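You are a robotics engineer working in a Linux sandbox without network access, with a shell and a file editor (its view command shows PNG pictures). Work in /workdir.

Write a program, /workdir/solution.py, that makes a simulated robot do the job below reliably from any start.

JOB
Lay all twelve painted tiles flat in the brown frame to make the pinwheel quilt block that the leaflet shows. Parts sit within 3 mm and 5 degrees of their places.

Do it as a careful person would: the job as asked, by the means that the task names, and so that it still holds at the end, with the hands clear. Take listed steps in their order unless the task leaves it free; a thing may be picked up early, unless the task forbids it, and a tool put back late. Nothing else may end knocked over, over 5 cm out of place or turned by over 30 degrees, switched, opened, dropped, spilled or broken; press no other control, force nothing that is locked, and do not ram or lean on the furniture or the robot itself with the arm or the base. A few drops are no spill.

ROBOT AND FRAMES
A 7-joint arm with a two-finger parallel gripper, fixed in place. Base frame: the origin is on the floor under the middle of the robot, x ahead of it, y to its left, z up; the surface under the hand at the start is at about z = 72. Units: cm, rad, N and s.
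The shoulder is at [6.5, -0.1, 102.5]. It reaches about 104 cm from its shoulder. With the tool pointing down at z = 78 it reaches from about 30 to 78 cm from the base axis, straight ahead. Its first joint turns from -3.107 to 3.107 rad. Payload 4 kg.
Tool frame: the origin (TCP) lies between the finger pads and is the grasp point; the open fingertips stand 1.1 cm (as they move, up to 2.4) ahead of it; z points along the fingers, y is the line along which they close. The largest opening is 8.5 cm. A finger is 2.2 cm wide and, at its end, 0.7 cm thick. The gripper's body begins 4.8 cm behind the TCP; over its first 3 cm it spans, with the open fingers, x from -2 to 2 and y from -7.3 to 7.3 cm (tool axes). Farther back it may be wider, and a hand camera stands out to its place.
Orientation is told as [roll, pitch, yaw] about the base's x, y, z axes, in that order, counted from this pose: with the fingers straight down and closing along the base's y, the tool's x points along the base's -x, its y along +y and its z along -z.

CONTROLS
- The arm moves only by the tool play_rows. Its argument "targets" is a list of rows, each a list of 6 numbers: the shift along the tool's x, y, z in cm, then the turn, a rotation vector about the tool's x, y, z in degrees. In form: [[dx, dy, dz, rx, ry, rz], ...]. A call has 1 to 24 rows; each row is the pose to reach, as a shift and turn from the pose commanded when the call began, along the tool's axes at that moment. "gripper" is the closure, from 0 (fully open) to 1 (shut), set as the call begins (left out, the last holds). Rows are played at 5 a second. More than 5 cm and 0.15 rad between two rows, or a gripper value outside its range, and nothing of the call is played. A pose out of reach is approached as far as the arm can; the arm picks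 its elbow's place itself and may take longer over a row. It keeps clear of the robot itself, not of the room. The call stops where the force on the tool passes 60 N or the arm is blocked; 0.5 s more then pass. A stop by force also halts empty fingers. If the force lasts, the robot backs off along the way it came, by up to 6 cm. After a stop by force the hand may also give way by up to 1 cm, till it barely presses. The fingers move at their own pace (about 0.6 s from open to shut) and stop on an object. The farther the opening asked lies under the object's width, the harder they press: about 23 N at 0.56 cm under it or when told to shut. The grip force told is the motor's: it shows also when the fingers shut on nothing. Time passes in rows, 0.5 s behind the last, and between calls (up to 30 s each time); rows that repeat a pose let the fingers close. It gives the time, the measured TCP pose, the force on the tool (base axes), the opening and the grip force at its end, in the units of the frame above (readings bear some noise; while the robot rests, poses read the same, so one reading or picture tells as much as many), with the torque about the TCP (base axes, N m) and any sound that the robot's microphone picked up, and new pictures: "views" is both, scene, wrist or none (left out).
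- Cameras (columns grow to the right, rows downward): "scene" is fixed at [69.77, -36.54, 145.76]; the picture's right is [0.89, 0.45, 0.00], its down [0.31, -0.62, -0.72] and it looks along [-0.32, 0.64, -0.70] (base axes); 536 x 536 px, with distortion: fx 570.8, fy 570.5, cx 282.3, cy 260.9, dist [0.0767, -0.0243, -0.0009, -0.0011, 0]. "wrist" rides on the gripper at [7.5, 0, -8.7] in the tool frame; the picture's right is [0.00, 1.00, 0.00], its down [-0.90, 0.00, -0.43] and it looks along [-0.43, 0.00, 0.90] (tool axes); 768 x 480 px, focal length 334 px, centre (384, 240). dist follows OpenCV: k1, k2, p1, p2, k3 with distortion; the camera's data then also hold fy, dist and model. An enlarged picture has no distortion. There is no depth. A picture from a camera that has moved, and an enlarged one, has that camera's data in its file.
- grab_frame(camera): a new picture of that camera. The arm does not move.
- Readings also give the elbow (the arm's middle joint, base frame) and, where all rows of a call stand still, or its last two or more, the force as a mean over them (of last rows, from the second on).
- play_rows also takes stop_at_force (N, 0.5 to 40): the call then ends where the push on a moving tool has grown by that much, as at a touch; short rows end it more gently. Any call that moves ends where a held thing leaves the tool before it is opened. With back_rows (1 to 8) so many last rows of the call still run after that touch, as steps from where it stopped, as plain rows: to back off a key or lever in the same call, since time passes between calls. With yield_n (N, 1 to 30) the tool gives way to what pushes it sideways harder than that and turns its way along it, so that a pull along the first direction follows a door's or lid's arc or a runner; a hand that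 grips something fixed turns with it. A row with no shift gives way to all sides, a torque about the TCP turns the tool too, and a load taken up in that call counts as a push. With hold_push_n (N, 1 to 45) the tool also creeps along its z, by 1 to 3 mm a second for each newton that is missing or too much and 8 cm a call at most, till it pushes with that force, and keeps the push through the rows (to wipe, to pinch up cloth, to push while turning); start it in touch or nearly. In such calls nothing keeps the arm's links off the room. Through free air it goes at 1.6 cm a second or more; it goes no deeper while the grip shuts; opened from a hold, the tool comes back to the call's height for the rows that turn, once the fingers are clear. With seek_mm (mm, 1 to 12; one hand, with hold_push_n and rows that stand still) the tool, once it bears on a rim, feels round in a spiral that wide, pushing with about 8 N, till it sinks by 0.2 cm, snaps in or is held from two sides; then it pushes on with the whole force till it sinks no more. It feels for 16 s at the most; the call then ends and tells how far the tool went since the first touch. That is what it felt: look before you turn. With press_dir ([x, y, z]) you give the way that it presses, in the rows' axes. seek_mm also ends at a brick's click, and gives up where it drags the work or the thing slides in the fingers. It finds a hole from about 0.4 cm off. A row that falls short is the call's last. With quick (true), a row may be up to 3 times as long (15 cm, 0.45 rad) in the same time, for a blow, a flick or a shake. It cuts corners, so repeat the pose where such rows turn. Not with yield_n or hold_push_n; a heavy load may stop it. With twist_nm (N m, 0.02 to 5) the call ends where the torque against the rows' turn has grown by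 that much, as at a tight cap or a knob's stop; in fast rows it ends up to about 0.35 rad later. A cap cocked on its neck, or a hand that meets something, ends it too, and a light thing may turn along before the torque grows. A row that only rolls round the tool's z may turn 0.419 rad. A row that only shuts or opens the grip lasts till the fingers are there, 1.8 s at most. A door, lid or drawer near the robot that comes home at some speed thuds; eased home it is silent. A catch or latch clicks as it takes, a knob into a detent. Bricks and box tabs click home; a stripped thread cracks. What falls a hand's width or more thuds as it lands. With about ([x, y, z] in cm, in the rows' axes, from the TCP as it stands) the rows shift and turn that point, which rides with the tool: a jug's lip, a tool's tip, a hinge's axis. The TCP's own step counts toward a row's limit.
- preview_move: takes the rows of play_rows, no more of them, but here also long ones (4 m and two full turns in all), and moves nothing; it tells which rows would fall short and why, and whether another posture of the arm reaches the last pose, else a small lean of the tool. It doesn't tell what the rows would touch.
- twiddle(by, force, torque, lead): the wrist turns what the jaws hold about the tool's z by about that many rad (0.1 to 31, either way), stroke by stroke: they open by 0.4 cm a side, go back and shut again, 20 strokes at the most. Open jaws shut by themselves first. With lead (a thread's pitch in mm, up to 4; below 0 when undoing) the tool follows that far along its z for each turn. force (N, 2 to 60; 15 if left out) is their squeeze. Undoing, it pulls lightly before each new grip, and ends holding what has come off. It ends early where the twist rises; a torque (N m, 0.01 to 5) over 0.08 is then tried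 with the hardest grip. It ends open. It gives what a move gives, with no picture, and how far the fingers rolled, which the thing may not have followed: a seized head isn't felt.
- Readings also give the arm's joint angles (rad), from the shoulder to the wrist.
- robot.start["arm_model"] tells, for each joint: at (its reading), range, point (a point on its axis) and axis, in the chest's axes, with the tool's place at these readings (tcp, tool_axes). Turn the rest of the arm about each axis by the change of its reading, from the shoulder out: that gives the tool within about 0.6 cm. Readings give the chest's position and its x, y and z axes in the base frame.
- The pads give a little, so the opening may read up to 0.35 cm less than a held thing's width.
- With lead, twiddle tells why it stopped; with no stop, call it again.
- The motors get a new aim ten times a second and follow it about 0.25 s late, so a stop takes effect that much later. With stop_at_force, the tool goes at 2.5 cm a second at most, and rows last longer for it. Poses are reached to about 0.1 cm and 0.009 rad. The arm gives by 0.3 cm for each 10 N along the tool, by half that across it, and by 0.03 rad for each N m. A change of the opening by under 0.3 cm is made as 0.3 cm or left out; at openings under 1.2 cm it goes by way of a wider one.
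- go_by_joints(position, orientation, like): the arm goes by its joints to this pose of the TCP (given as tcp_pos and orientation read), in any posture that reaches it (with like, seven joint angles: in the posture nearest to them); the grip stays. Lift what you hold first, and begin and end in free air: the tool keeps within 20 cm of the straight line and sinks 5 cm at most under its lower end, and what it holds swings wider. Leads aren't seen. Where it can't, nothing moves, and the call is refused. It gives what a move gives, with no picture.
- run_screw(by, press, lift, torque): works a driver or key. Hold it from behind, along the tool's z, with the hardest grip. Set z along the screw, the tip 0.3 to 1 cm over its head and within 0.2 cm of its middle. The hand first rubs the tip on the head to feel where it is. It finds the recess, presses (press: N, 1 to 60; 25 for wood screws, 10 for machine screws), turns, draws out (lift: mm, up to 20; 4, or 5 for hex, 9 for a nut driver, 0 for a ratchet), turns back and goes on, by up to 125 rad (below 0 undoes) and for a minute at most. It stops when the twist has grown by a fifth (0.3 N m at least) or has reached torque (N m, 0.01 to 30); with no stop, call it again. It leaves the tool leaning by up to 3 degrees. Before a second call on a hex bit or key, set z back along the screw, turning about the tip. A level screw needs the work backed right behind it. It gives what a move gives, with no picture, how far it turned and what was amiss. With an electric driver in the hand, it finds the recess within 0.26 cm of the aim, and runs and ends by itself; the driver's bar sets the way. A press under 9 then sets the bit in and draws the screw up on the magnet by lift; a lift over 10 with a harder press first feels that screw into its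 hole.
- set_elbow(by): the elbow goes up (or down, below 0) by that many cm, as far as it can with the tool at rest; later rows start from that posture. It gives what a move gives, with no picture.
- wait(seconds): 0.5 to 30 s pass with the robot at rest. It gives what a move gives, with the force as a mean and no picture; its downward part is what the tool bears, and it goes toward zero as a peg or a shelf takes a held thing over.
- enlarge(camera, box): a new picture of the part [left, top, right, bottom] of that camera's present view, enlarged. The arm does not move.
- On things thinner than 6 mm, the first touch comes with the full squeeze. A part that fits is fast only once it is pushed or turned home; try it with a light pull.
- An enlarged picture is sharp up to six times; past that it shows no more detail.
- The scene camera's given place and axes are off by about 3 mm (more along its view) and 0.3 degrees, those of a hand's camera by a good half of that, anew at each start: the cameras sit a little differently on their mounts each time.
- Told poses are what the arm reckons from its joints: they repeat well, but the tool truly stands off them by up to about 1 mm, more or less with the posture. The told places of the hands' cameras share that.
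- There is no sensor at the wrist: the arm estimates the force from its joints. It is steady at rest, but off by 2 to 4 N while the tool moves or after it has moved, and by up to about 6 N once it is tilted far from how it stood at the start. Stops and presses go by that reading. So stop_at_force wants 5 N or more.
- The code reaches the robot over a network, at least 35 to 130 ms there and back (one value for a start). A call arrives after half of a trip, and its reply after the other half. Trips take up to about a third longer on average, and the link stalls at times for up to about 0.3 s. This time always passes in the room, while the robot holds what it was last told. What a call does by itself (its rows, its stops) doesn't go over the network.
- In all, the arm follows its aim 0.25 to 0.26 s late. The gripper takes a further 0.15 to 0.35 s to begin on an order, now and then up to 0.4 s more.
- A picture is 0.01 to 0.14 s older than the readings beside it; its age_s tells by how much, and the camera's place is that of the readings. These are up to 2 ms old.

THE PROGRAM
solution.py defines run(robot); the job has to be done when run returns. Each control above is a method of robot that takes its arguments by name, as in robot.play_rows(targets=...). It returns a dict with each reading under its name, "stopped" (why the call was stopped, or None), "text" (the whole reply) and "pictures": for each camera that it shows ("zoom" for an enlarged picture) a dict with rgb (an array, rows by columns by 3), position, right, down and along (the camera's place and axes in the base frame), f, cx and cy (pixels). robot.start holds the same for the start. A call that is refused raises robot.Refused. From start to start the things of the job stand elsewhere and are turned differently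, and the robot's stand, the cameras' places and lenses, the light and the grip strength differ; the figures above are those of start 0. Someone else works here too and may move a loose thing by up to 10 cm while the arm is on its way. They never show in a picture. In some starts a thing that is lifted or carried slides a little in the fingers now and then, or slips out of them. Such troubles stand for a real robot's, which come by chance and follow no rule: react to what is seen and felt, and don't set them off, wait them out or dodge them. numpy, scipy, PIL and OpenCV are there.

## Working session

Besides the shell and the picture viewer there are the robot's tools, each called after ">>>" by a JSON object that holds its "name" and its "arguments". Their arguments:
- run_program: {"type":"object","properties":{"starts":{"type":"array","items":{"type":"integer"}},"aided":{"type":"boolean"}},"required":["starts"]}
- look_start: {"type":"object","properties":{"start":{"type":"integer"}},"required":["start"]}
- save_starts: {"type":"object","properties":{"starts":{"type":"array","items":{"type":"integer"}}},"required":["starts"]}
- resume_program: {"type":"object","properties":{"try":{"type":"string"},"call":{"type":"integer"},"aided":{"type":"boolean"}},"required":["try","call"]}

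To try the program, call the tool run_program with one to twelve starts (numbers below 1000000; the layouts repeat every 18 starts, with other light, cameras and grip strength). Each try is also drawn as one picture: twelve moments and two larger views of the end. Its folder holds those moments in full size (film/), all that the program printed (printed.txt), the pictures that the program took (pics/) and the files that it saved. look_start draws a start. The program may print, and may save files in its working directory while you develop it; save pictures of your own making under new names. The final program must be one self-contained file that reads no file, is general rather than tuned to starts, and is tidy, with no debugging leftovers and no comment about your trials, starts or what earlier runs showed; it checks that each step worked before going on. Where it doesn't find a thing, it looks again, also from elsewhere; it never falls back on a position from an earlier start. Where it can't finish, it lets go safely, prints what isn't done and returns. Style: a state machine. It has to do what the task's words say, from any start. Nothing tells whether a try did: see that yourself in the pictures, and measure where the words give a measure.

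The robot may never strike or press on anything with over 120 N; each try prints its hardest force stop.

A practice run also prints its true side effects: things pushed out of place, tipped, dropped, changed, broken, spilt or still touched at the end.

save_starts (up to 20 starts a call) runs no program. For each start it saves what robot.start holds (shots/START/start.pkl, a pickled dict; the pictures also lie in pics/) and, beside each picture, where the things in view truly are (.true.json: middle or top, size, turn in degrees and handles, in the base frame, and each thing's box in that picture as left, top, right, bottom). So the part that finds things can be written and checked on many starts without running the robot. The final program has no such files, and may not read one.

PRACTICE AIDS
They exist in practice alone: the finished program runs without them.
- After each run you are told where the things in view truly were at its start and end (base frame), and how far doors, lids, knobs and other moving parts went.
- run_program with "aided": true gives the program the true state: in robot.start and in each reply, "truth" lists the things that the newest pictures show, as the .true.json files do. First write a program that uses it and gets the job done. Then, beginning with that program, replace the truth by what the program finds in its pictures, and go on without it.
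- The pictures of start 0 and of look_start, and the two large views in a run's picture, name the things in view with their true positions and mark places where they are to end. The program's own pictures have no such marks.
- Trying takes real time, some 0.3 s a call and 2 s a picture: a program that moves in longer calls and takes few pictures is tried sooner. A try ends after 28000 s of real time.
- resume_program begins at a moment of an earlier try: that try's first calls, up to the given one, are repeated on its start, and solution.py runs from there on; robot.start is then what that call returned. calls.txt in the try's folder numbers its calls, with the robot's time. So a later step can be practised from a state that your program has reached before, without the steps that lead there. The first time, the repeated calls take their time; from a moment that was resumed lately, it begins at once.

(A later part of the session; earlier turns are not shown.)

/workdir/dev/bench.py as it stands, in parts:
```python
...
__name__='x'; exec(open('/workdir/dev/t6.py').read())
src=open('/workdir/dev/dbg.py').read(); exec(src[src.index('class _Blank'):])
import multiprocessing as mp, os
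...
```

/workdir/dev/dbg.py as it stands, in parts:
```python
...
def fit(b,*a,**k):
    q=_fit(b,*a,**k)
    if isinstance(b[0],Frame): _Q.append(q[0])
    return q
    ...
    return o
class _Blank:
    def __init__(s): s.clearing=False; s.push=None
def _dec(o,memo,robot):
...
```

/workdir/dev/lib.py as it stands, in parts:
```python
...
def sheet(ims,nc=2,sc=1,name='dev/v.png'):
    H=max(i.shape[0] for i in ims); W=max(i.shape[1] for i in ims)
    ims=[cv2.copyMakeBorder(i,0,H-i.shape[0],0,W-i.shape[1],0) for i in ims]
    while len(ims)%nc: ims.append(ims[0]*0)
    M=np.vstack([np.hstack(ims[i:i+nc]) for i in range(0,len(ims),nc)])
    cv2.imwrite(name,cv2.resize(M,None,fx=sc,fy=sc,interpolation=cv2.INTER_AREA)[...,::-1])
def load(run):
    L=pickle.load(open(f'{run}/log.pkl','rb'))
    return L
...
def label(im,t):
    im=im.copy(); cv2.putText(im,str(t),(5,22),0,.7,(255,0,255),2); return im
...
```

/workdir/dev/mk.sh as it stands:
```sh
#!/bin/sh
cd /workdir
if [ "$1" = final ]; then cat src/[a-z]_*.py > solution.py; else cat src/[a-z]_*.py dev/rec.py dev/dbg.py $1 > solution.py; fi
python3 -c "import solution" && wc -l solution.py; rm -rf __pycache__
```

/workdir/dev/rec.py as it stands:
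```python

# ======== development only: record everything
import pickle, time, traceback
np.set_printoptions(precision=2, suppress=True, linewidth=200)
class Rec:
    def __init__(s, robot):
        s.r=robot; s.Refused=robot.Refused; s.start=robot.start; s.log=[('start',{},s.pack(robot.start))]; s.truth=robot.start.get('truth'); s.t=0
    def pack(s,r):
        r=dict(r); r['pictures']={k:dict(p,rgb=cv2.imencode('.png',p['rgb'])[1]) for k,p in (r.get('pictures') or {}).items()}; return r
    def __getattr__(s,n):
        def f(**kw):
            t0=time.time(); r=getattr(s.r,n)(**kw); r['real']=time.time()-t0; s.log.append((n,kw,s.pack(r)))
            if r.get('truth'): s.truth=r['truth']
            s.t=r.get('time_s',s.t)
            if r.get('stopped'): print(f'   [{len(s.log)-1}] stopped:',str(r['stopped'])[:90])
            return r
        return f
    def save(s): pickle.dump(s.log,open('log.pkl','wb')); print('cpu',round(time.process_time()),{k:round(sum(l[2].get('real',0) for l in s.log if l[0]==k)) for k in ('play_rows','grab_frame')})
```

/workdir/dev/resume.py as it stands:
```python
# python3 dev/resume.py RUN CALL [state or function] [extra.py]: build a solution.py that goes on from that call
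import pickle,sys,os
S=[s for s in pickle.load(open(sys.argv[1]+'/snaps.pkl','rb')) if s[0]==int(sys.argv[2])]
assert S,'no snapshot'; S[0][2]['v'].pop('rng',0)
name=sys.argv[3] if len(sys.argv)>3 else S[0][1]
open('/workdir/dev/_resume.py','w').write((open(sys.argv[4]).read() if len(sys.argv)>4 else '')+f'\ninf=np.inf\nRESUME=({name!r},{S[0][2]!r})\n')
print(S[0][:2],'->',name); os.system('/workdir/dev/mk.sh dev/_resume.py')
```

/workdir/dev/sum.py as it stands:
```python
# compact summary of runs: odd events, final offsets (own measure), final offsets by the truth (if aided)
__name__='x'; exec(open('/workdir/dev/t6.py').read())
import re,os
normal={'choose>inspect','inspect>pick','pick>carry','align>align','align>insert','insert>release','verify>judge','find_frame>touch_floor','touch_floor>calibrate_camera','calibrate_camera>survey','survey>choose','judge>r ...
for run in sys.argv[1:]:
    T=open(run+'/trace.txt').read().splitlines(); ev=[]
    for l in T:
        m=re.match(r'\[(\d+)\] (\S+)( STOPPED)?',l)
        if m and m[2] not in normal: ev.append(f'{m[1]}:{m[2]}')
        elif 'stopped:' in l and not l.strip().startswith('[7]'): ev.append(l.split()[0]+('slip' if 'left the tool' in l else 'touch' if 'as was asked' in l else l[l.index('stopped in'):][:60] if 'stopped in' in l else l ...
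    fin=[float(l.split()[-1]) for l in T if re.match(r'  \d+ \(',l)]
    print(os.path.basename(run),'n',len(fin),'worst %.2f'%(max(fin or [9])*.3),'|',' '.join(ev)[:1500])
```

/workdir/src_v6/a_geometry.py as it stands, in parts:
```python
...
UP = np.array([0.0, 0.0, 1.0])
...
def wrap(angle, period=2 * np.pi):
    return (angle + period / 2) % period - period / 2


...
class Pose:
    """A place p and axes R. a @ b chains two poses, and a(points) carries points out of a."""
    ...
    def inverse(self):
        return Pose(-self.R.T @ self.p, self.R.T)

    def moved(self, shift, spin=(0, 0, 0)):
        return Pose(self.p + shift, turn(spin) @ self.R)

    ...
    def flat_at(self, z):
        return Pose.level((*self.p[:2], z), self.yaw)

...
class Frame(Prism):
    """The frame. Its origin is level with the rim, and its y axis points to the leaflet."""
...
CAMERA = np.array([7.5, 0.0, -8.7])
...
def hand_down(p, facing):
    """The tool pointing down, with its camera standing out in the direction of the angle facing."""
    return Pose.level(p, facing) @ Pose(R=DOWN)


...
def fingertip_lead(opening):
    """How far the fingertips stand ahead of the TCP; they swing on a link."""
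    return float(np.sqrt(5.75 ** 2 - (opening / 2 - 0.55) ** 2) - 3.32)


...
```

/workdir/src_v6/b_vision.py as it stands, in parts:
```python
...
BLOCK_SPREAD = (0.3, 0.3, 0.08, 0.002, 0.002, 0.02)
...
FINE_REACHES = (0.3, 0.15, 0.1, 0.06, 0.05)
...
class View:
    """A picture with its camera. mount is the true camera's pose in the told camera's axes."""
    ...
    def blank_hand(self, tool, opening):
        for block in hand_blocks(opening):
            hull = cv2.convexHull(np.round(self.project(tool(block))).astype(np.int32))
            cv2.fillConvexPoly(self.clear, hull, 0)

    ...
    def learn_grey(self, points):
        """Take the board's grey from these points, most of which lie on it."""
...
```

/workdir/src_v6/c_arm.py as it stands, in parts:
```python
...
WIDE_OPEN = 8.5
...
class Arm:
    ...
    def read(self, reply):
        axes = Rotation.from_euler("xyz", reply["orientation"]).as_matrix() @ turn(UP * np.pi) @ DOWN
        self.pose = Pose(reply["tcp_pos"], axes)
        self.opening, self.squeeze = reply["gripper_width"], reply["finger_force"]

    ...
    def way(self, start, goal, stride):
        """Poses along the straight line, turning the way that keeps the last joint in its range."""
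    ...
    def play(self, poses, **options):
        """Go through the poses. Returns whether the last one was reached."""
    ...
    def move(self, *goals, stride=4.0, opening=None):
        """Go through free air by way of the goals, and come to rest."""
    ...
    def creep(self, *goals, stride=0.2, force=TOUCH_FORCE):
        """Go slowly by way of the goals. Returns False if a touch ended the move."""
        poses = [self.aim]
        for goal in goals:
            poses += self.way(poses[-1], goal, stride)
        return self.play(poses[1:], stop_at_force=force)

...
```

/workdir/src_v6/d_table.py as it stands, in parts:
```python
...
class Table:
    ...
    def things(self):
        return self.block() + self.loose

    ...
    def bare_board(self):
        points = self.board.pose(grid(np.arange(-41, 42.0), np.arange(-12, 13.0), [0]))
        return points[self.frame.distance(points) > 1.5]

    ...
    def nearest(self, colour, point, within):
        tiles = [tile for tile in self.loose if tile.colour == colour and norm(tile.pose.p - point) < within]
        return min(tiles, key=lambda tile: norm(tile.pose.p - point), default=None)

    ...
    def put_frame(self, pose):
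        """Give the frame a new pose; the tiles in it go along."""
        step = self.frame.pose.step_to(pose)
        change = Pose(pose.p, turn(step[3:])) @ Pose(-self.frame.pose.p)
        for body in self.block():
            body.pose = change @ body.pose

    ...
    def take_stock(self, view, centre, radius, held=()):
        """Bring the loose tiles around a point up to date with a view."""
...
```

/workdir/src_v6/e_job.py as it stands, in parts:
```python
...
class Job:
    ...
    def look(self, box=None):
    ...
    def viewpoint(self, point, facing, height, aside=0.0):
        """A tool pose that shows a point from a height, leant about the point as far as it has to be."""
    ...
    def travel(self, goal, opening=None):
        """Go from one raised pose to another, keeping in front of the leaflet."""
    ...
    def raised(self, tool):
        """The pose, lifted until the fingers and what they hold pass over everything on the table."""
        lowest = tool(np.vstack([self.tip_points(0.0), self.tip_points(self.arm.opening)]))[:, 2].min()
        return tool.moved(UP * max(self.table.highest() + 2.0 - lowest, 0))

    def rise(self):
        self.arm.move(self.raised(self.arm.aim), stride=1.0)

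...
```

```bash
cd /workdir && awk '{printf "%s:%s:%s ", $1, int($2), substr($4,1,2)}' runs/029_start38/calls.txt | cut -c1-6000 | tail -c 3300; echo; ls runs/029_start38/pics | grep png | tail -95 | tr '\n' ' '; cat dev/pics.py; cat dev/t6.py; dev/mk.sh
```

```text
52:233:pl 153:235:pl 154:238:pl 155:238:gr 156:239:pl 157:241:pl 158:241:gr 159:242:pl 160:245:pl 161:245:gr 162:246:pl 163:247:pl 164:249:pl 165:250:pl 166:250:en 167:252:pl 168:252:en 169:255:pl 170:255:gr 171:257:pl 172:257:gr 173:259:pl 174:261:pl 175:262:pl 176:264:pl 177:266:pl 178:267:pl 179:268:pl 180:270:pl 181:270:gr 182:273:pl 183:273:en 184:274:pl 185:274:en 186:279:pl 187:280:gr 188:282:pl 189:282:gr 190:283:pl 191:285:pl 192:286:pl 193:288:pl 194:290:pl 195:290:gr 196:292:pl 197:293:pl 198:293:gr 199:294:pl 200:297:pl 201:297:gr 202:298:pl 203:300:pl 204:301:pl 205:303:pl 206:303:en 207:305:pl 208:305:en 209:308:pl 210:308:gr 211:310:pl 212:310:gr 213:318:pl 214:319:pl 215:322:pl 216:325:pl 217:326:pl 218:327:pl 219:329:pl 220:329:en 221:331:pl 222:331:en 223:335:pl 224:335:gr 225:338:pl 226:339:gr 227:347:pl 228:348:pl 229:351:pl 230:354:pl 231:355:pl 232:356:pl 233:358:pl 234:358:en 235:360:pl 236:360:en 237:364:pl 238:364:gr 239:366:pl 240:366:gr 241:376:pl 242:376:gr 243:380:pl 244:380:gr 245:381:pl 246:383:pl 247:385:pl 248:387:pl 249:388:pl 250:391:pl 251:391:gr 252:393:pl 253:395:pl 254:397:pl 255:398:pl 256:400:pl 257:400:en 258:402:pl 259:402:en 260:405:pl 261:405:gr 262:407:pl 263:407:gr 264:408:pl 265:410:pl 266:411:pl 267:413:pl 268:416:pl 269:416:gr 270:417:pl 271:419:pl 272:419:gr 273:420:pl 274:423:pl 275:423:gr 276:425:pl 277:426:pl 278:427:pl 279:429:pl 280:429:en 281:431:pl 282:431:en 283:435:pl 284:435:gr 285:438:pl 286:438:gr 287:446:pl 288:447:pl 289:450:pl 290:452:pl 291:453:pl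 292:455:pl 293:457:pl 294:457:en 295:458:pl 296:458:en 297:462:pl 298:462:gr 299:465:pl 300:465:gr 301:473:pl 302:474:pl 303:477:pl 304:479:pl 305:480:pl 306:482:pl 307:484:pl 308:484:en 309:485:pl 310:485:en 311:489:pl 312:490:gr 313:492:pl 314:492:gr 315:500:pl 316:502:pl 317:505:pl 318:507:pl 319:508:pl 320:510:pl 321:512:pl 322:512:en 323:513:pl 324:513:en 325:522:pl 326:522:gr 327:525:pl 328:525:gr 329:527:pl 330:530:pl 331:530:gr 332:535:pl 333:536:gr 334:539:pl 335:539:gr 336:540:pl 337:543:pl 338:543:gr 339:548:pl 340:548:gr 341:551:pl 342:551:gr 343:553:pl 344:555:pl 345:555:gr 346:559:pl 347:559:gr 348:564:pl 349:564:gr 350:565:pl 351:569:pl 352:569:gr 353:575:pl 354:575:gr 355:578:pl 356:578:gr 357:580:pl 358:582:pl 359:582:gr 360:588:pl 361:588:gr 362:592:pl 363:592:gr 364:593:pl 365:597:pl 366:597:gr 367:602:pl 368:602:gr 369:606:pl 370:606:gr 371:607:pl 372:610:pl 373:610:gr 374:616:pl 375:616:gr 376:619:pl 377:620:gr 378:621:pl 379:623:pl 380:623:gr 381:627:pl 382:627:gr 383:631:pl 384:631:gr 385:632:pl 386:635:pl 387:635:gr 388:639:pl 389:639:gr 390:643:pl 391:643:gr 392:645:pl 393:649:pl 394:649:gr 395:654:pl 396:654:gr 397:658:pl 398:658:gr 399:659:pl 400:661:pl 401:661:gr 402:665:pl 403:665:gr 404:669:pl 405:669:gr 406:670:pl 407:674:pl 408:674:gr 409:680:pl 410:680:gr 411:684:pl 412:684:gr 413:685:pl 414:687:pl 415:687:gr 416:693:pl 417:693:gr 418:696:pl 419:696:gr 420:697:pl 421:699:pl 422:699:gr 423:703:pl 424:704:gr 425:707:pl 426:707:gr 427:708:pl 428:712:pl 429:712:gr 430:716:pl 431:716:gr 432:720:pl 433:720:gr 434:721:pl 435:724:pl 436:724:gr 437:728:pl 438:728:gr 439:732:pl 440:732:gr 441:733:pl 442:735:pl 443:735:gr 444:740:pl 445:740:gr 446:744:pl 447:744:gr 448:746:pl 449:750:pl 450:750:gr 451:754:pl 

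217_wrist.png 219_wrist.png 225_wrist.png 228_wrist.png 232_wrist.png 237_zoom.png 239_zoom.png 241_wrist.png 244_wrist.png 253_zoom.png 255_zoom.png 257_wrist.png 259_wrist.png 268_zoom.png 270_zoom.png 272_wrist.png 275_wrist.png 277_wrist.png 279_wrist.png 287_wrist.png 293_zoom.png 295_zoom.png 297_wrist.png 299_wrist.png 306_wrist.png 309_wrist.png 312_wrist.png 317_zoom.png 320_zoom.png 322_wrist.png 324_wrist.png 333_zoom.png 335_zoom.png 337_wrist.png 339_wrist.png 348_zoom.png 350_zoom.png 352_wrist.png 354_wrist.png 363_zoom.png 365_zoom.png 367_wrist.png 369_wrist.png 372_wrist.png 375_wrist.png 377_wrist.png 380_wrist.png 382_wrist.png 384_wrist.png 387_wrist.png 389_wrist.png 391_wrist.png 395_wrist.png 397_wrist.png 399_wrist.png 402_wrist.png 404_wrist.png 406_wrist.png 410_wrist.png 412_wrist.png 414_wrist.png 417_wrist.png 419_wrist.png 421_wrist.png 424_wrist.png 426_wrist.png 429_wrist.png 432_wrist.png 434_wrist.png 436_wrist.png 439_wrist.png 441_wrist.png 443_wrist.png 446_wrist.png 449_wrist.png 451_wrist.png 454_wrist.png 456_wrist.png 458_wrist.png 461_wrist.png 463_wrist.png 465_wrist.png 468_wrist.png 471_wrist.png 473_wrist.png 476_wrist.png 478_wrist.png 480_wrist.png 483_wrist.png 485_wrist.png 487_wrist.png 490_wrist.png 492_wrist.png 495_wrist.png 498_wrist.png __name__='x'; exec(open('/workdir/dev/t6.py').read())
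ims=[]; cache={}
for a in sys.argv[1:]:
    r,i=a.split(':'); run='runs/'+r.replace('_','_start')
    if run not in cache: cache={run:load(run)}
    L=cache[run]; i=min(k for k in pics(L) if k>=int(i)); ims.append(label(rgb(L,i)[:400],f'{r}:{i}'))
sheet(ims,2,.9)
exec(open('dev/lib.py').read())
def tool_of(r): return Pose(r['tcp_pos'],Rotation.from_euler('xyz',r['orientation']).as_matrix()@turn(UP*np.pi)@DOWN)
def view_at(L,i,grey=USUAL_GREY,mount=Pose()):
    v=View(list(unpack(L[i][2])['pictures'].values())[-1],grey,mount); j=i
    while 'tcp_pos' not in L[j][2]: j-=1
    v.blank_hand(tool_of(L[j][2]),L[j][2]['gripper_width']); return v
def things(L,i):
    t=L[i][2].get('truth') or []
    return t['things'] if isinstance(t,dict) else t
if __name__=='__main__':
  for run in sys.argv[1:]:
    L=load(run); P=pics(L); T={t['name']:t for i in P for t in things(L,i)}
    f=T['block frame']; F=Pose.level((*f['centre'][:2],74.1),np.radians(f['yaw'])); print({k:v for k,v in T['quilt block leaflet'].items() if k!='box'})
    lf=T['quilt block leaflet']; ly=np.radians(lf['yaw'])
    for i in P[-4:-1]:
        v=view_at(L,i); v.learn_grey(F(grid(np.arange(-40,40.),np.arange(-15,12.),[-1.5])))
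        foot=Pose.level((*lf['centre'][:2],72),ly)@Pose((0,-9.6,0)); lp=leaflet_on(foot)
        out=[]
        for pts in (lp.pose(grid(np.arange(-19,19.),[-14.3],[0])),lp.pose(grid(np.arange(-19,19.),np.arange(-13,0.),[0])),foot(grid((-24,24),np.arange(0,6.),[0]))):
            s,seen=v.shades(v.project(pts)); s=s[seen]
            if len(s): out.append(np.round(np.percentile(np.c_[s[:,1],s[:,0]-s[:,1]-(s[:,2]-s[:,1])/2],[20,50,80],axis=0).T.ravel(),2))
        print(i,*out)
1773 solution.py
```

>>> {"name": "run_program", "arguments": {"starts": [38], "aided": true}}

```text
start 38: the program ran to its end; ended at 475 s after 331 calls; force stops 0; side effects: none; picture: runs/030_start38/film.png
truly, at the start (base frame, cm): border strip middle [12.2, 59.9, 73.3], turned 46.0 degrees; red triangle tile middle [31.5, 53.1, 73.3], turned 91.0 degrees; cream triangle tile middle [48.8, 25.1, 73.3], turned 127.0 degrees; border strip middle [67.2, 13.9, 73.3], turned 56.0 degrees; yellow triangle tile middle [62.1, 23.3, 73.3], turned 50.0 degrees; cream triangle tile middle [8.9, 46.0, 73.6], turned 17.0 degrees; border strip middle [65.1, 0.1, 73.2], turned 72.0 degrees; red triangle tile middle [56.0, 30.4, 73.3], turned 150.0 degrees; cream triangle tile middle [29.7, 24.3, 73.4], turned -35.0 degrees; border strip middle [6.3, 67.9, 73.2], turned 137.0 degrees; yellow triangle tile middle [15.0, 53.2, 73.3], turned 130.0 degrees; cream triangle tile middle [44.8, 6.4, 73.0], turned 161.0 degrees; quilt project board middle [38.2, 36.1, 72.3], turned -45.0 degrees; block frame middle [39.6, 37.5, 73.3], turned -45.0 degrees
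truly, at the end (base frame, cm): border strip middle [33.6, 33.2, 74.1], turned 135.0 degrees; red triangle tile middle [35.3, 37.6, 74.1], turned -135.0 degrees; cream triangle tile middle [39.5, 41.8, 74.1], turned -45.0 degrees; border strip middle [45.6, 41.7, 74.1], turned 135.0 degrees; yellow triangle tile middle [39.7, 41.8, 74.1], turned 135.0 degrees; cream triangle tile middle [35.3, 37.4, 74.1], turned 45.0 degrees; border strip middle [35.3, 43.5, 74.1], turned 45.0 degrees; red triangle tile middle [43.8, 37.3, 74.1], turned 45.0 degrees; cream triangle tile middle [39.7, 33.2, 74.1], turned 135.0 degrees; border strip middle [43.8, 31.5, 74.1], turned -135.0 degrees; yellow triangle tile middle [39.4, 33.2, 74.1], turned -45.0 degrees; cream triangle tile middle [43.9, 37.6, 74.1], turned -135.0 degrees; block frame middle [39.6, 37.5, 73.3], turned -45.0 degrees; quilt project board middle [38.2, 36.1, 72.3], turned -45.0 degrees; quilt block leaflet middle [56.5, 55.5, 85.3], turned -47.0 degrees
cpu 55 {'play_rows': 761, 'grab_frame': 106}
All twelve tiles lie in their places.
```

```bash
cd /workdir && python3 dev/sum.py runs/030_*; cat > dev/fpics.py <<'EOF'
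# pictures of a final-build run by call number: python3 dev/fpics.py RUN call call ...
__name__='x'; exec(open('/workdir/dev/t6.py').read())
import glob,json,os
def picmap(run):
    C=[l.split() for l in open(run+'/calls.txt')]
    calls=[int(c[0]) for c in C if c[3] in('grab_frame','enlarge')]
    F=sorted(f for f in glob.glob(run+'/pics/*.png') if not os.path.basename(f).startswith('000_'))
    return dict(zip(calls,F)) if len(F)==len(calls) else (print(len(F),len(calls)),dict(zip(calls[::-1],F[::-1])))[1]
def fpic(f):
    d=json.load(open(f[:-4]+'.json')); d['rgb']=cv2.imread(f)[:,:,::-1].copy(); return d
if sys.argv[0].endswith('fpics.py'):
    M=picmap(sys.argv[1]); ims=[]
    for a in sys.argv[2:]:
        i=min(k for k in M if k>=int(a)); ims.append(label(cv2.resize(fpic(M[i])['rgb'],(768,480))[:400],f'{i}'))
    sheet(ims,3,.6)
EOF
cat dev/lib.py; python3 dev/fpics.py runs/029_start38 185 187 189 195 198 201 206 210 212 220 224 226; cat runs/029_start38/pics/217_wrist.json
```

```text
030_start38 n 12 worst 0.15 | 98:judge>nudge 98:nudge>verify [140]slip 140:carry 141:recover>verify 149:judge>nudge 149:nudge>verify 160:judge>nudge 160:nudge>verify
import os
import pickle,json,glob,time,sys
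for f in sorted(glob.glob(os.environ.get('SRC','/workdir/src')+'/[a-z]_*.py')): exec(compile(open(f).read(),f,'exec'))
np.set_printoptions(precision=3,suppress=True,linewidth=160)
def truth_tile(t):
    y=np.radians(t['yaw']); c=np.array(t['centre'])+[0,0,.7]
    if 'strip' in t['name']: return Tile('blue',Pose.level(c,y))
    if 'tri' in t['name']: return Tile(t['name'].split()[0],Pose.level(c+heading(y+np.radians(225))*TRIANGLE_HEIGHT/2,y+np.radians(135)))
def draw(view,bodies,others=(),edges=True,sc=1):
    im=np.clip(view.light**(1/2.2)*255-4,0,255).astype(np.uint8); im=cv2.resize(im,None,fx=sc,fy=sc,interpolation=cv2.INTER_CUBIC)
    cs,_=cv2.findContours(cv2.resize((view.clear<0.5).astype(np.uint8),None,fx=sc,fy=sc,interpolation=cv2.INTER_NEAREST),cv2.RETR_LIST,cv2.CHAIN_APPROX_SIMPLE); cv2.drawContours(im,cs,-1,(255,0,255),1)
    for b in bodies:
        if edges:
            P,A,m,w=measure_edges(view,b,others,0.05)
            for p,mm,ww in zip((view.project(P)+.5)*sc-.5,m,w): cv2.circle(im,tuple(np.round(p*16).astype(int)),20,(0,255,0) if ww>.3 and abs(mm)<.06 else (255,0,0),-1,cv2.LINE_AA,4)
        else:
            uv=(view.project(b.corners()[:len(b.outline)])+.5)*sc-.5
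            cv2.polylines(im,[np.round(uv*16).astype(np.int32)],True,(0,255,0),1,cv2.LINE_AA,4)
    return im
def sheet(ims,nc=2,sc=1,name='dev/v.png'):
    H=max(i.shape[0] for i in ims); W=max(i.shape[1] for i in ims)
    ims=[cv2.copyMakeBorder(i,0,H-i.shape[0],0,W-i.shape[1],0) for i in ims]
    while len(ims)%nc: ims.append(ims[0]*0)
    M=np.vstack([np.hstack(ims[i:i+nc]) for i in range(0,len(ims),nc)])
    cv2.imwrite(name,cv2.resize(M,None,fx=sc,fy=sc,interpolation=cv2.INTER_AREA)[...,::-1])
def load(run):
    L=pickle.load(open(f'{run}/log.pkl','rb'))
    return L
def unpack(r):
    r=dict(r); r['pictures']={k:dict(p,rgb=cv2.imdecode(p['rgb'],1)) for k,p in r['pictures'].items()}; return r
def pics(L): return [i for i,l in enumerate(L) if l[2]['pictures'] and i]
def label(im,t):
    im=im.copy(); cv2.putText(im,str(t),(5,22),0,.7,(255,0,255),2); return im
def rgb(L,i): return list(unpack(L[i][2])['pictures'].values())[-1]['rgb']
{"position": [24.33, 56.91, 93.16], "right": [0.9953, -0.0968, -0.0032], "down": [-0.0858, -0.8973, 0.4332], "along": [-0.0448, -0.4308, -0.9013], "f": 334.5, "cx": 384.0, "cy": 240.0, "age_s": 0.098}
```

View /workdir/dev/v.png

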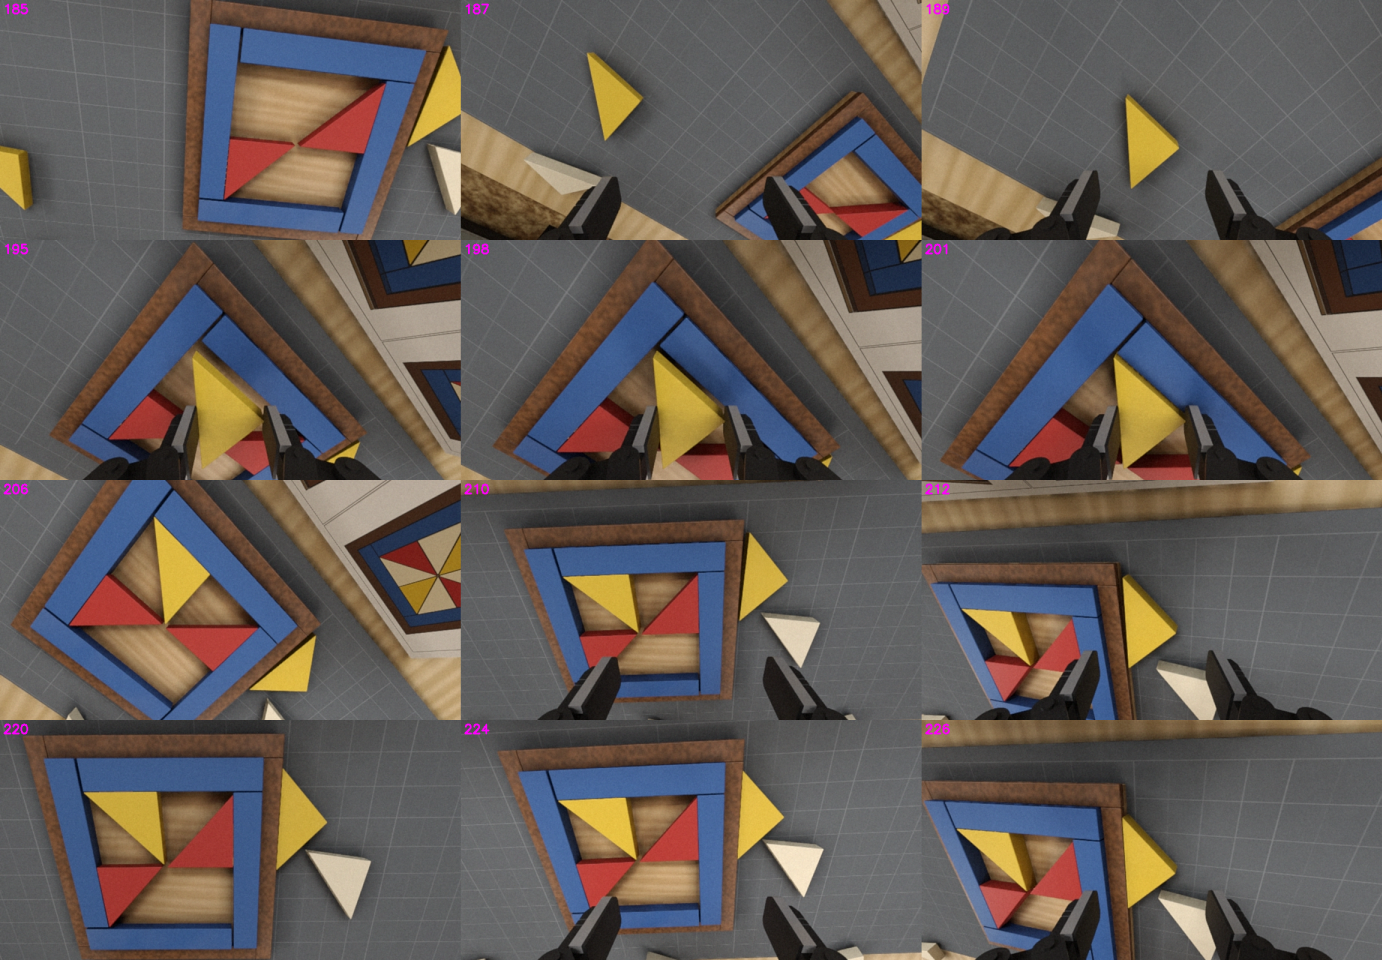

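```bash
cd /workdir && python3 dev/fpics.py runs/029_start38 140 142 148 236 240 244 312 314 324 326 328 331 333 335 338 340 342 345
```

```text
(no output)
```

View /workdir/dev/v.png

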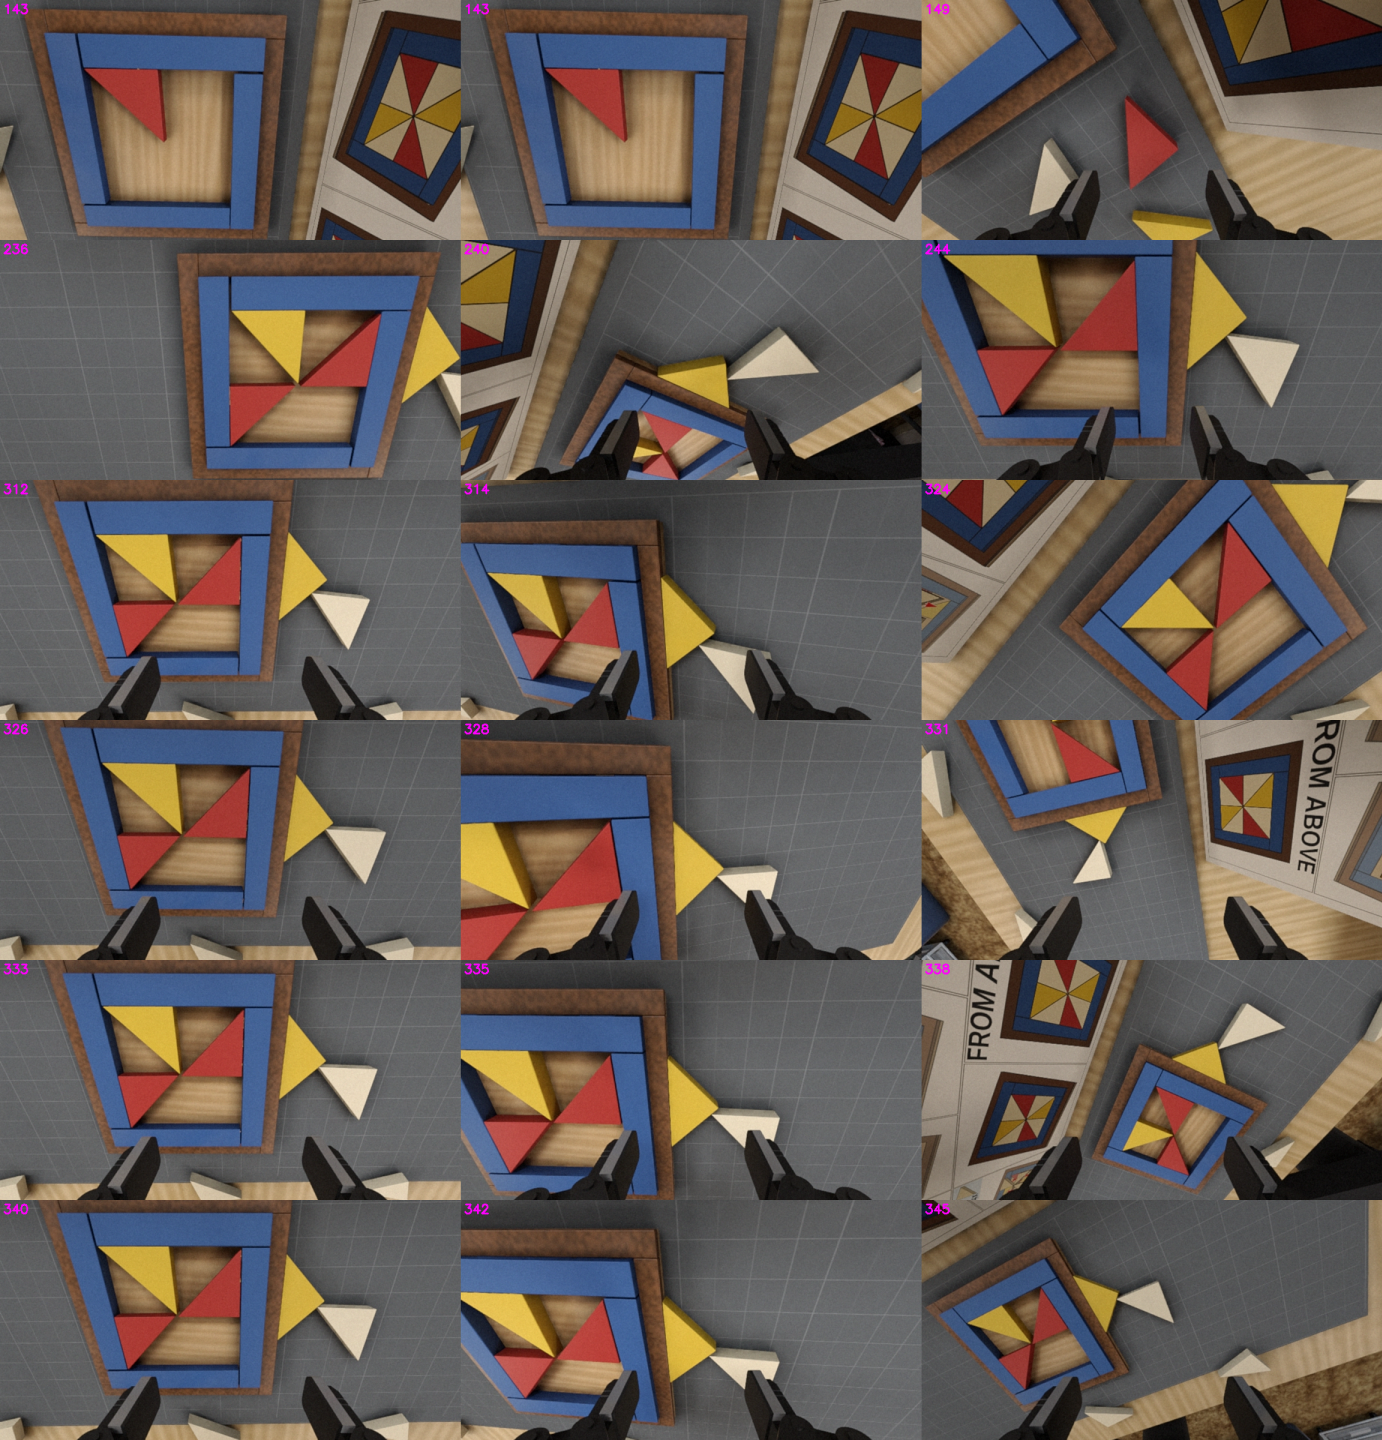

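```bash
cd /workdir && grep -n "slot 7\|slot 6" runs/030_start38/trace.txt; cat > dev/t29.py <<'EOF'
exec(open('/workdir/dev/fpics.py').read()); exec(open('/workdir/dev/dbg.py').read().split('_Q=[]')[0]); 
src=open('/workdir/dev/dbg.py').read(); exec(src[src.index('class _Blank'):])
S=pickle.load(open('runs/030_start38/snaps.pkl','rb'))
def job7():
    s=[s for s in S if s[1]=='inspect' and s[2]['v']['number']==7][0]; return s[0],_dec(s[2],{},None)
M=picmap('runs/029_start38')
def fview(j,i,opening=8.5):
    v=View(fpic(M[i]),j.grey,j.mount)
    cam=Pose(CAMERA,np.column_stack([[0,1,0],[-.9,0,-.43],[-.43,0,.9]])); 
    if 'wrist' in M[i]: v.blank_hand(v.told@cam.inverse(),opening)
    v.learn_grey(j.table.bare_board()); return v
if sys.argv[0].endswith('t29.py'):
    n,j=job7(); print(n); T=j.table
    for i in (206,208,220,222,234,236,257,259,280,282,294,296,308,310,322,324):
        v=fview(j,i); f=Frame(T.frame.pose); q=fit([f],[v],T.things()[1:8],BLOCK_SPREAD,FINE_REACHES)
        g=Frame(T.frame.pose); q2=fit([g],[v],T.things()[1:8],(1,1,.08,.002,.002,.1),(1,.6,.4)+FINE_REACHES)
        print(i,'%.2f'%q[0],f.pose.p,'%.1f'%np.degrees(f.pose.yaw),'| %.2f'%q2[0],g.pose.p,'%.1f'%np.degrees(g.pose.yaw))
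        if i in(206,220,234,257,280,294,308,322) and q[0]>.6: T.put_frame(f.pose.flat_at(T.rim_z))
EOF
python3 dev/t29.py
```

```text
57:[194] choose>inspect slot 6 yellow (62.3 21.2 74.0) cost 0.05
64:[217] choose>inspect slot 7 yellow (17.0 53.0 74.0) cost 0.04
216
206 1.00 [39.565 37.5   74.143] -45.1 | 1.00 [39.565 37.5   74.143] -45.1
208 1.00 [39.535 37.46  74.12 ] -45.1 | 1.00 [39.535 37.46  74.12 ] -45.1
220 1.00 [39.573 37.489 74.147] -45.1 | 1.00 [39.573 37.489 74.147] -45.1
222 1.00 [39.56  37.473 74.115] -45.1 | 1.00 [39.56  37.473 74.115] -45.1
234 0.97 [39.538 37.485 74.119] -45.1 | 0.97 [39.538 37.485 74.119] -45.1
236 1.00 [39.54  37.459 74.134] -45.1 | 1.00 [39.54  37.459 74.134] -45.1
257 1.00 [39.543 37.523 74.086] -45.1 | 1.00 [39.543 37.523 74.086] -45.1
259 0.96 [39.561 37.519 74.133] -45.1 | 0.96 [39.561 37.519 74.133] -45.1
280 0.99 [39.528 37.497 74.111] -45.1 | 0.99 [39.529 37.497 74.111] -45.1
282 1.00 [39.519 37.504 74.127] -45.1 | 1.00 [39.519 37.504 74.127] -45.1
294 0.99 [39.548 37.487 74.134] -45.1 | 0.99 [39.549 37.487 74.135] -45.1
296 1.00 [39.521 37.487 74.124] -45.1 | 1.00 [39.521 37.487 74.124] -45.1
308 0.96 [39.544 37.501 74.112] -45.1 | 0.96 [39.544 37.501 74.112] -45.1
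310 1.00 [39.546 37.496 74.152] -45.1 | 1.00 [39.546 37.496 74.152] -45.1
322 0.62 [39.309 37.418 74.121] -45.7 | 0.86 [38.962 37.771 74.129] -45.7
324 0.69 [39.423 37.314 74.155] -45.7 | 0.81 [38.939 37.807 74.178] -45.7
```

```bash
cd /workdir && python3 - <<'EOF'
import re,glob,numpy as np
A=[];V=[]
for f in glob.glob('runs/02[0-8]_*/trace.txt')+glob.glob('runs/030_*/trace.txt'):
    for l in open(f):
        m=re.match(r'\[\d+\] (align|insert|verify)>\S+ q\(([^)]*)\)',l)
        if m:
            q=[float(x) for x in m[2].split()]
            if m[1]=='verify': V+=q[:2]
            else: A.append(q[-1])
for X in (A,V): print(len(X),np.percentile(X,[0,.5,1,2,5,10,25,50]))
EOF
cat > dev/x_drag.py <<'EOF'
def test(j):
    a=j.arm; T=j.table; a.read(a.robot.wait(seconds=.5)); a.aim=a.pose
    T.loose=[t for t in T.loose if t.colour!='yellow']
    p=np.array([47.,32,74]); j.rise(); j.travel(j.viewpoint(p,j.up,24,5),opening=WIDE_OPEN); T.take_stock(j.look(),p,16)
    for force,d in ((8,(1.5,0,0)),(8,(0,3,0)),(12,(2,0,0)),(5,(0,-3,0)),(16,(2,0,0))):
        t=T.nearest('yellow',p,8); d=T.frame.pose.R@np.array(d,float); p0=t.pose; c=t.pose(np.r_[t.outline.mean(0),0])
        tool=hand_down(c+UP*fingertip_lead(0),j.up)
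        j.travel(j.raised(tool),opening=0); a.move(tool.moved(UP*.6)); ok=a.creep(tool.moved(-UP*.5),stride=.15); z=a.pose.p[2]-tool.p[2]
        s=a.aim; r=a.play(a.way(s,s.moved(d),.3),hold_push_n=force); got=a.pose.p-s.p; F=a.robot.log[-1][2]['force']; a.aim=a.pose
        j.rise(); j.travel(j.viewpoint(t.pose.p,j.up,24,5),opening=WIDE_OPEN); T.take_stock(j.look(),t.pose.p,16); t=T.nearest('yellow',p,10); p=t.pose.p
        print('All',force,ok,_f(z),r,'asked',_f(d),'hand',_f(got),'tile',_f(t.pose.p-p0.p),'%.0f'%np.degrees(wrap(t.pose.yaw-p0.yaw)),F)
EOF
python3 dev/resume.py runs/030_start38 216 test dev/x_drag.py
```

```text
579 [0.73   0.8178 0.83   0.86   0.89   0.928  0.96   0.99  ]
1032 [0.17    0.65775 0.82    0.9062  0.96    0.99    1.      1.     ]
1787 solution.py
(216, 'judge') -> test
```

>>> {"name": "resume_program", "arguments": {"try": "029_start38", "call": 212, "aided": true}}

```text
start 38: the program ran to its end; ended at 365 s after 37 calls; force stops 0; side effects: none; picture: runs/031_start38/film.png
truly, at the start (base frame, cm): border strip middle [12.2, 59.9, 73.3], turned 46.0 degrees; red triangle tile middle [31.5, 53.1, 73.3], turned 91.0 degrees; cream triangle tile middle [48.8, 25.1, 73.3], turned 127.0 degrees; border strip middle [67.2, 13.9, 73.3], turned 56.0 degrees; yellow triangle tile middle [62.1, 23.3, 73.3], turned 50.0 degrees; cream triangle tile middle [8.9, 46.0, 73.6], turned 17.0 degrees; border strip middle [65.1, 0.1, 73.2], turned 72.0 degrees; red triangle tile middle [56.0, 30.4, 73.3], turned 150.0 degrees; cream triangle tile middle [29.7, 24.3, 73.4], turned -35.0 degrees; border strip middle [6.3, 67.9, 73.2], turned 137.0 degrees; yellow triangle tile middle [15.0, 53.2, 73.3], turned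 130.0 degrees; cream triangle tile middle [44.8, 6.4, 73.0], turned 161.0 degrees; quilt project board middle [38.2, 36.1, 72.3], turned -45.0 degrees; block frame middle [39.6, 37.5, 73.3], turned -45.0 degrees
truly, at the end (base frame, cm): border strip middle [33.6, 33.2, 74.1], turned 135.0 degrees; red triangle tile middle [35.3, 37.6, 74.1], turned -134.0 degrees; cream triangle tile middle [48.8, 25.1, 73.3], turned 127.0 degrees; border strip middle [45.6, 41.7, 74.1], turned 135.0 degrees; yellow triangle tile middle [50.5, 33.5, 73.3], turned 88.0 degrees; cream triangle tile middle [8.9, 46.0, 73.6], turned 16.0 degrees; border strip middle [35.4, 43.5, 74.1], turned 45.0 degrees; red triangle tile middle [43.9, 37.3, 74.1], turned 45.0 degrees; cream triangle tile middle [29.6, 24.3, 73.4], turned -35.0 degrees; border strip middle [43.9, 31.5, 74.1], turned 45.0 degrees; yellow triangle tile middle [39.7, 41.8, 74.1], turned 135.0 degrees; cream triangle tile middle [44.7, 6.4, 72.9], turned 161.0 degrees; block frame middle [39.6, 37.5, 73.3], turned -45.0 degrees; quilt project board middle [38.2, 36.1, 72.3], turned -45.0 degrees; quilt block leaflet middle [56.5, 55.5, 85.3], turned -47.0 degrees
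Traceback (most recent call last):
  File "solution.py", line 1733, in run
    if RESUME[0] in globals(): globals()[RESUME[0]](j)
                               ~~~~~~~~~~~~~~~~~~~~^^^
  File "solution.py", line 1783, in test
    j.rise(); j.travel(j.viewpoint(t.pose.p,j.up,24,5),opening=WIDE_OPEN); T.take_stock(j.look(),t.pose.p,16); t=T.nearest('yellow',p,10); p=t.pose.p
    ~~~~~~^^
  File "solution.py", line 1113, in rise
    self.arm.move(self.raised(self.arm.aim), stride=1.0)
    ~~~~~~~~~~~~~^^^^^^^^^^^^^^^^^^^^^^^^^^^^^^^^^^^^^^^
  File "solution.py", line 772, in move
    raise Stopped
<run_path>.Stopped
cpu 3 {'play_rows': 80, 'grab_frame': 8}
All 8 False (-0.03) True asked (1.06 -1.06 0.00) hand (0.89 -0.57 0.00) tile (0.01 0.01 0.01) 0 [-3.8, 3.7, 8.5] All 8 False (-0.05) True asked (2.12 2.12 -0.00) hand (2.10 1.86 -0.01) tile (0.01 -0.01 -0.00) 0 [-4.5, -4.8, 10.0] All 12 False (-0.04) True asked (1.41 -1.42 0.00) hand (1.05 -0.79 0.01) tile (-0.00 -0.02 0.00) -0 [-6.2, 3.3, 12.7] All 5 False (-0.04) True asked (-2.12 -2.12 0.00) hand (-1.97 -2.04 0.00) tile (-0.00 -0.06 -0.00) -0 [4.9, 2.9, 4.1]
```

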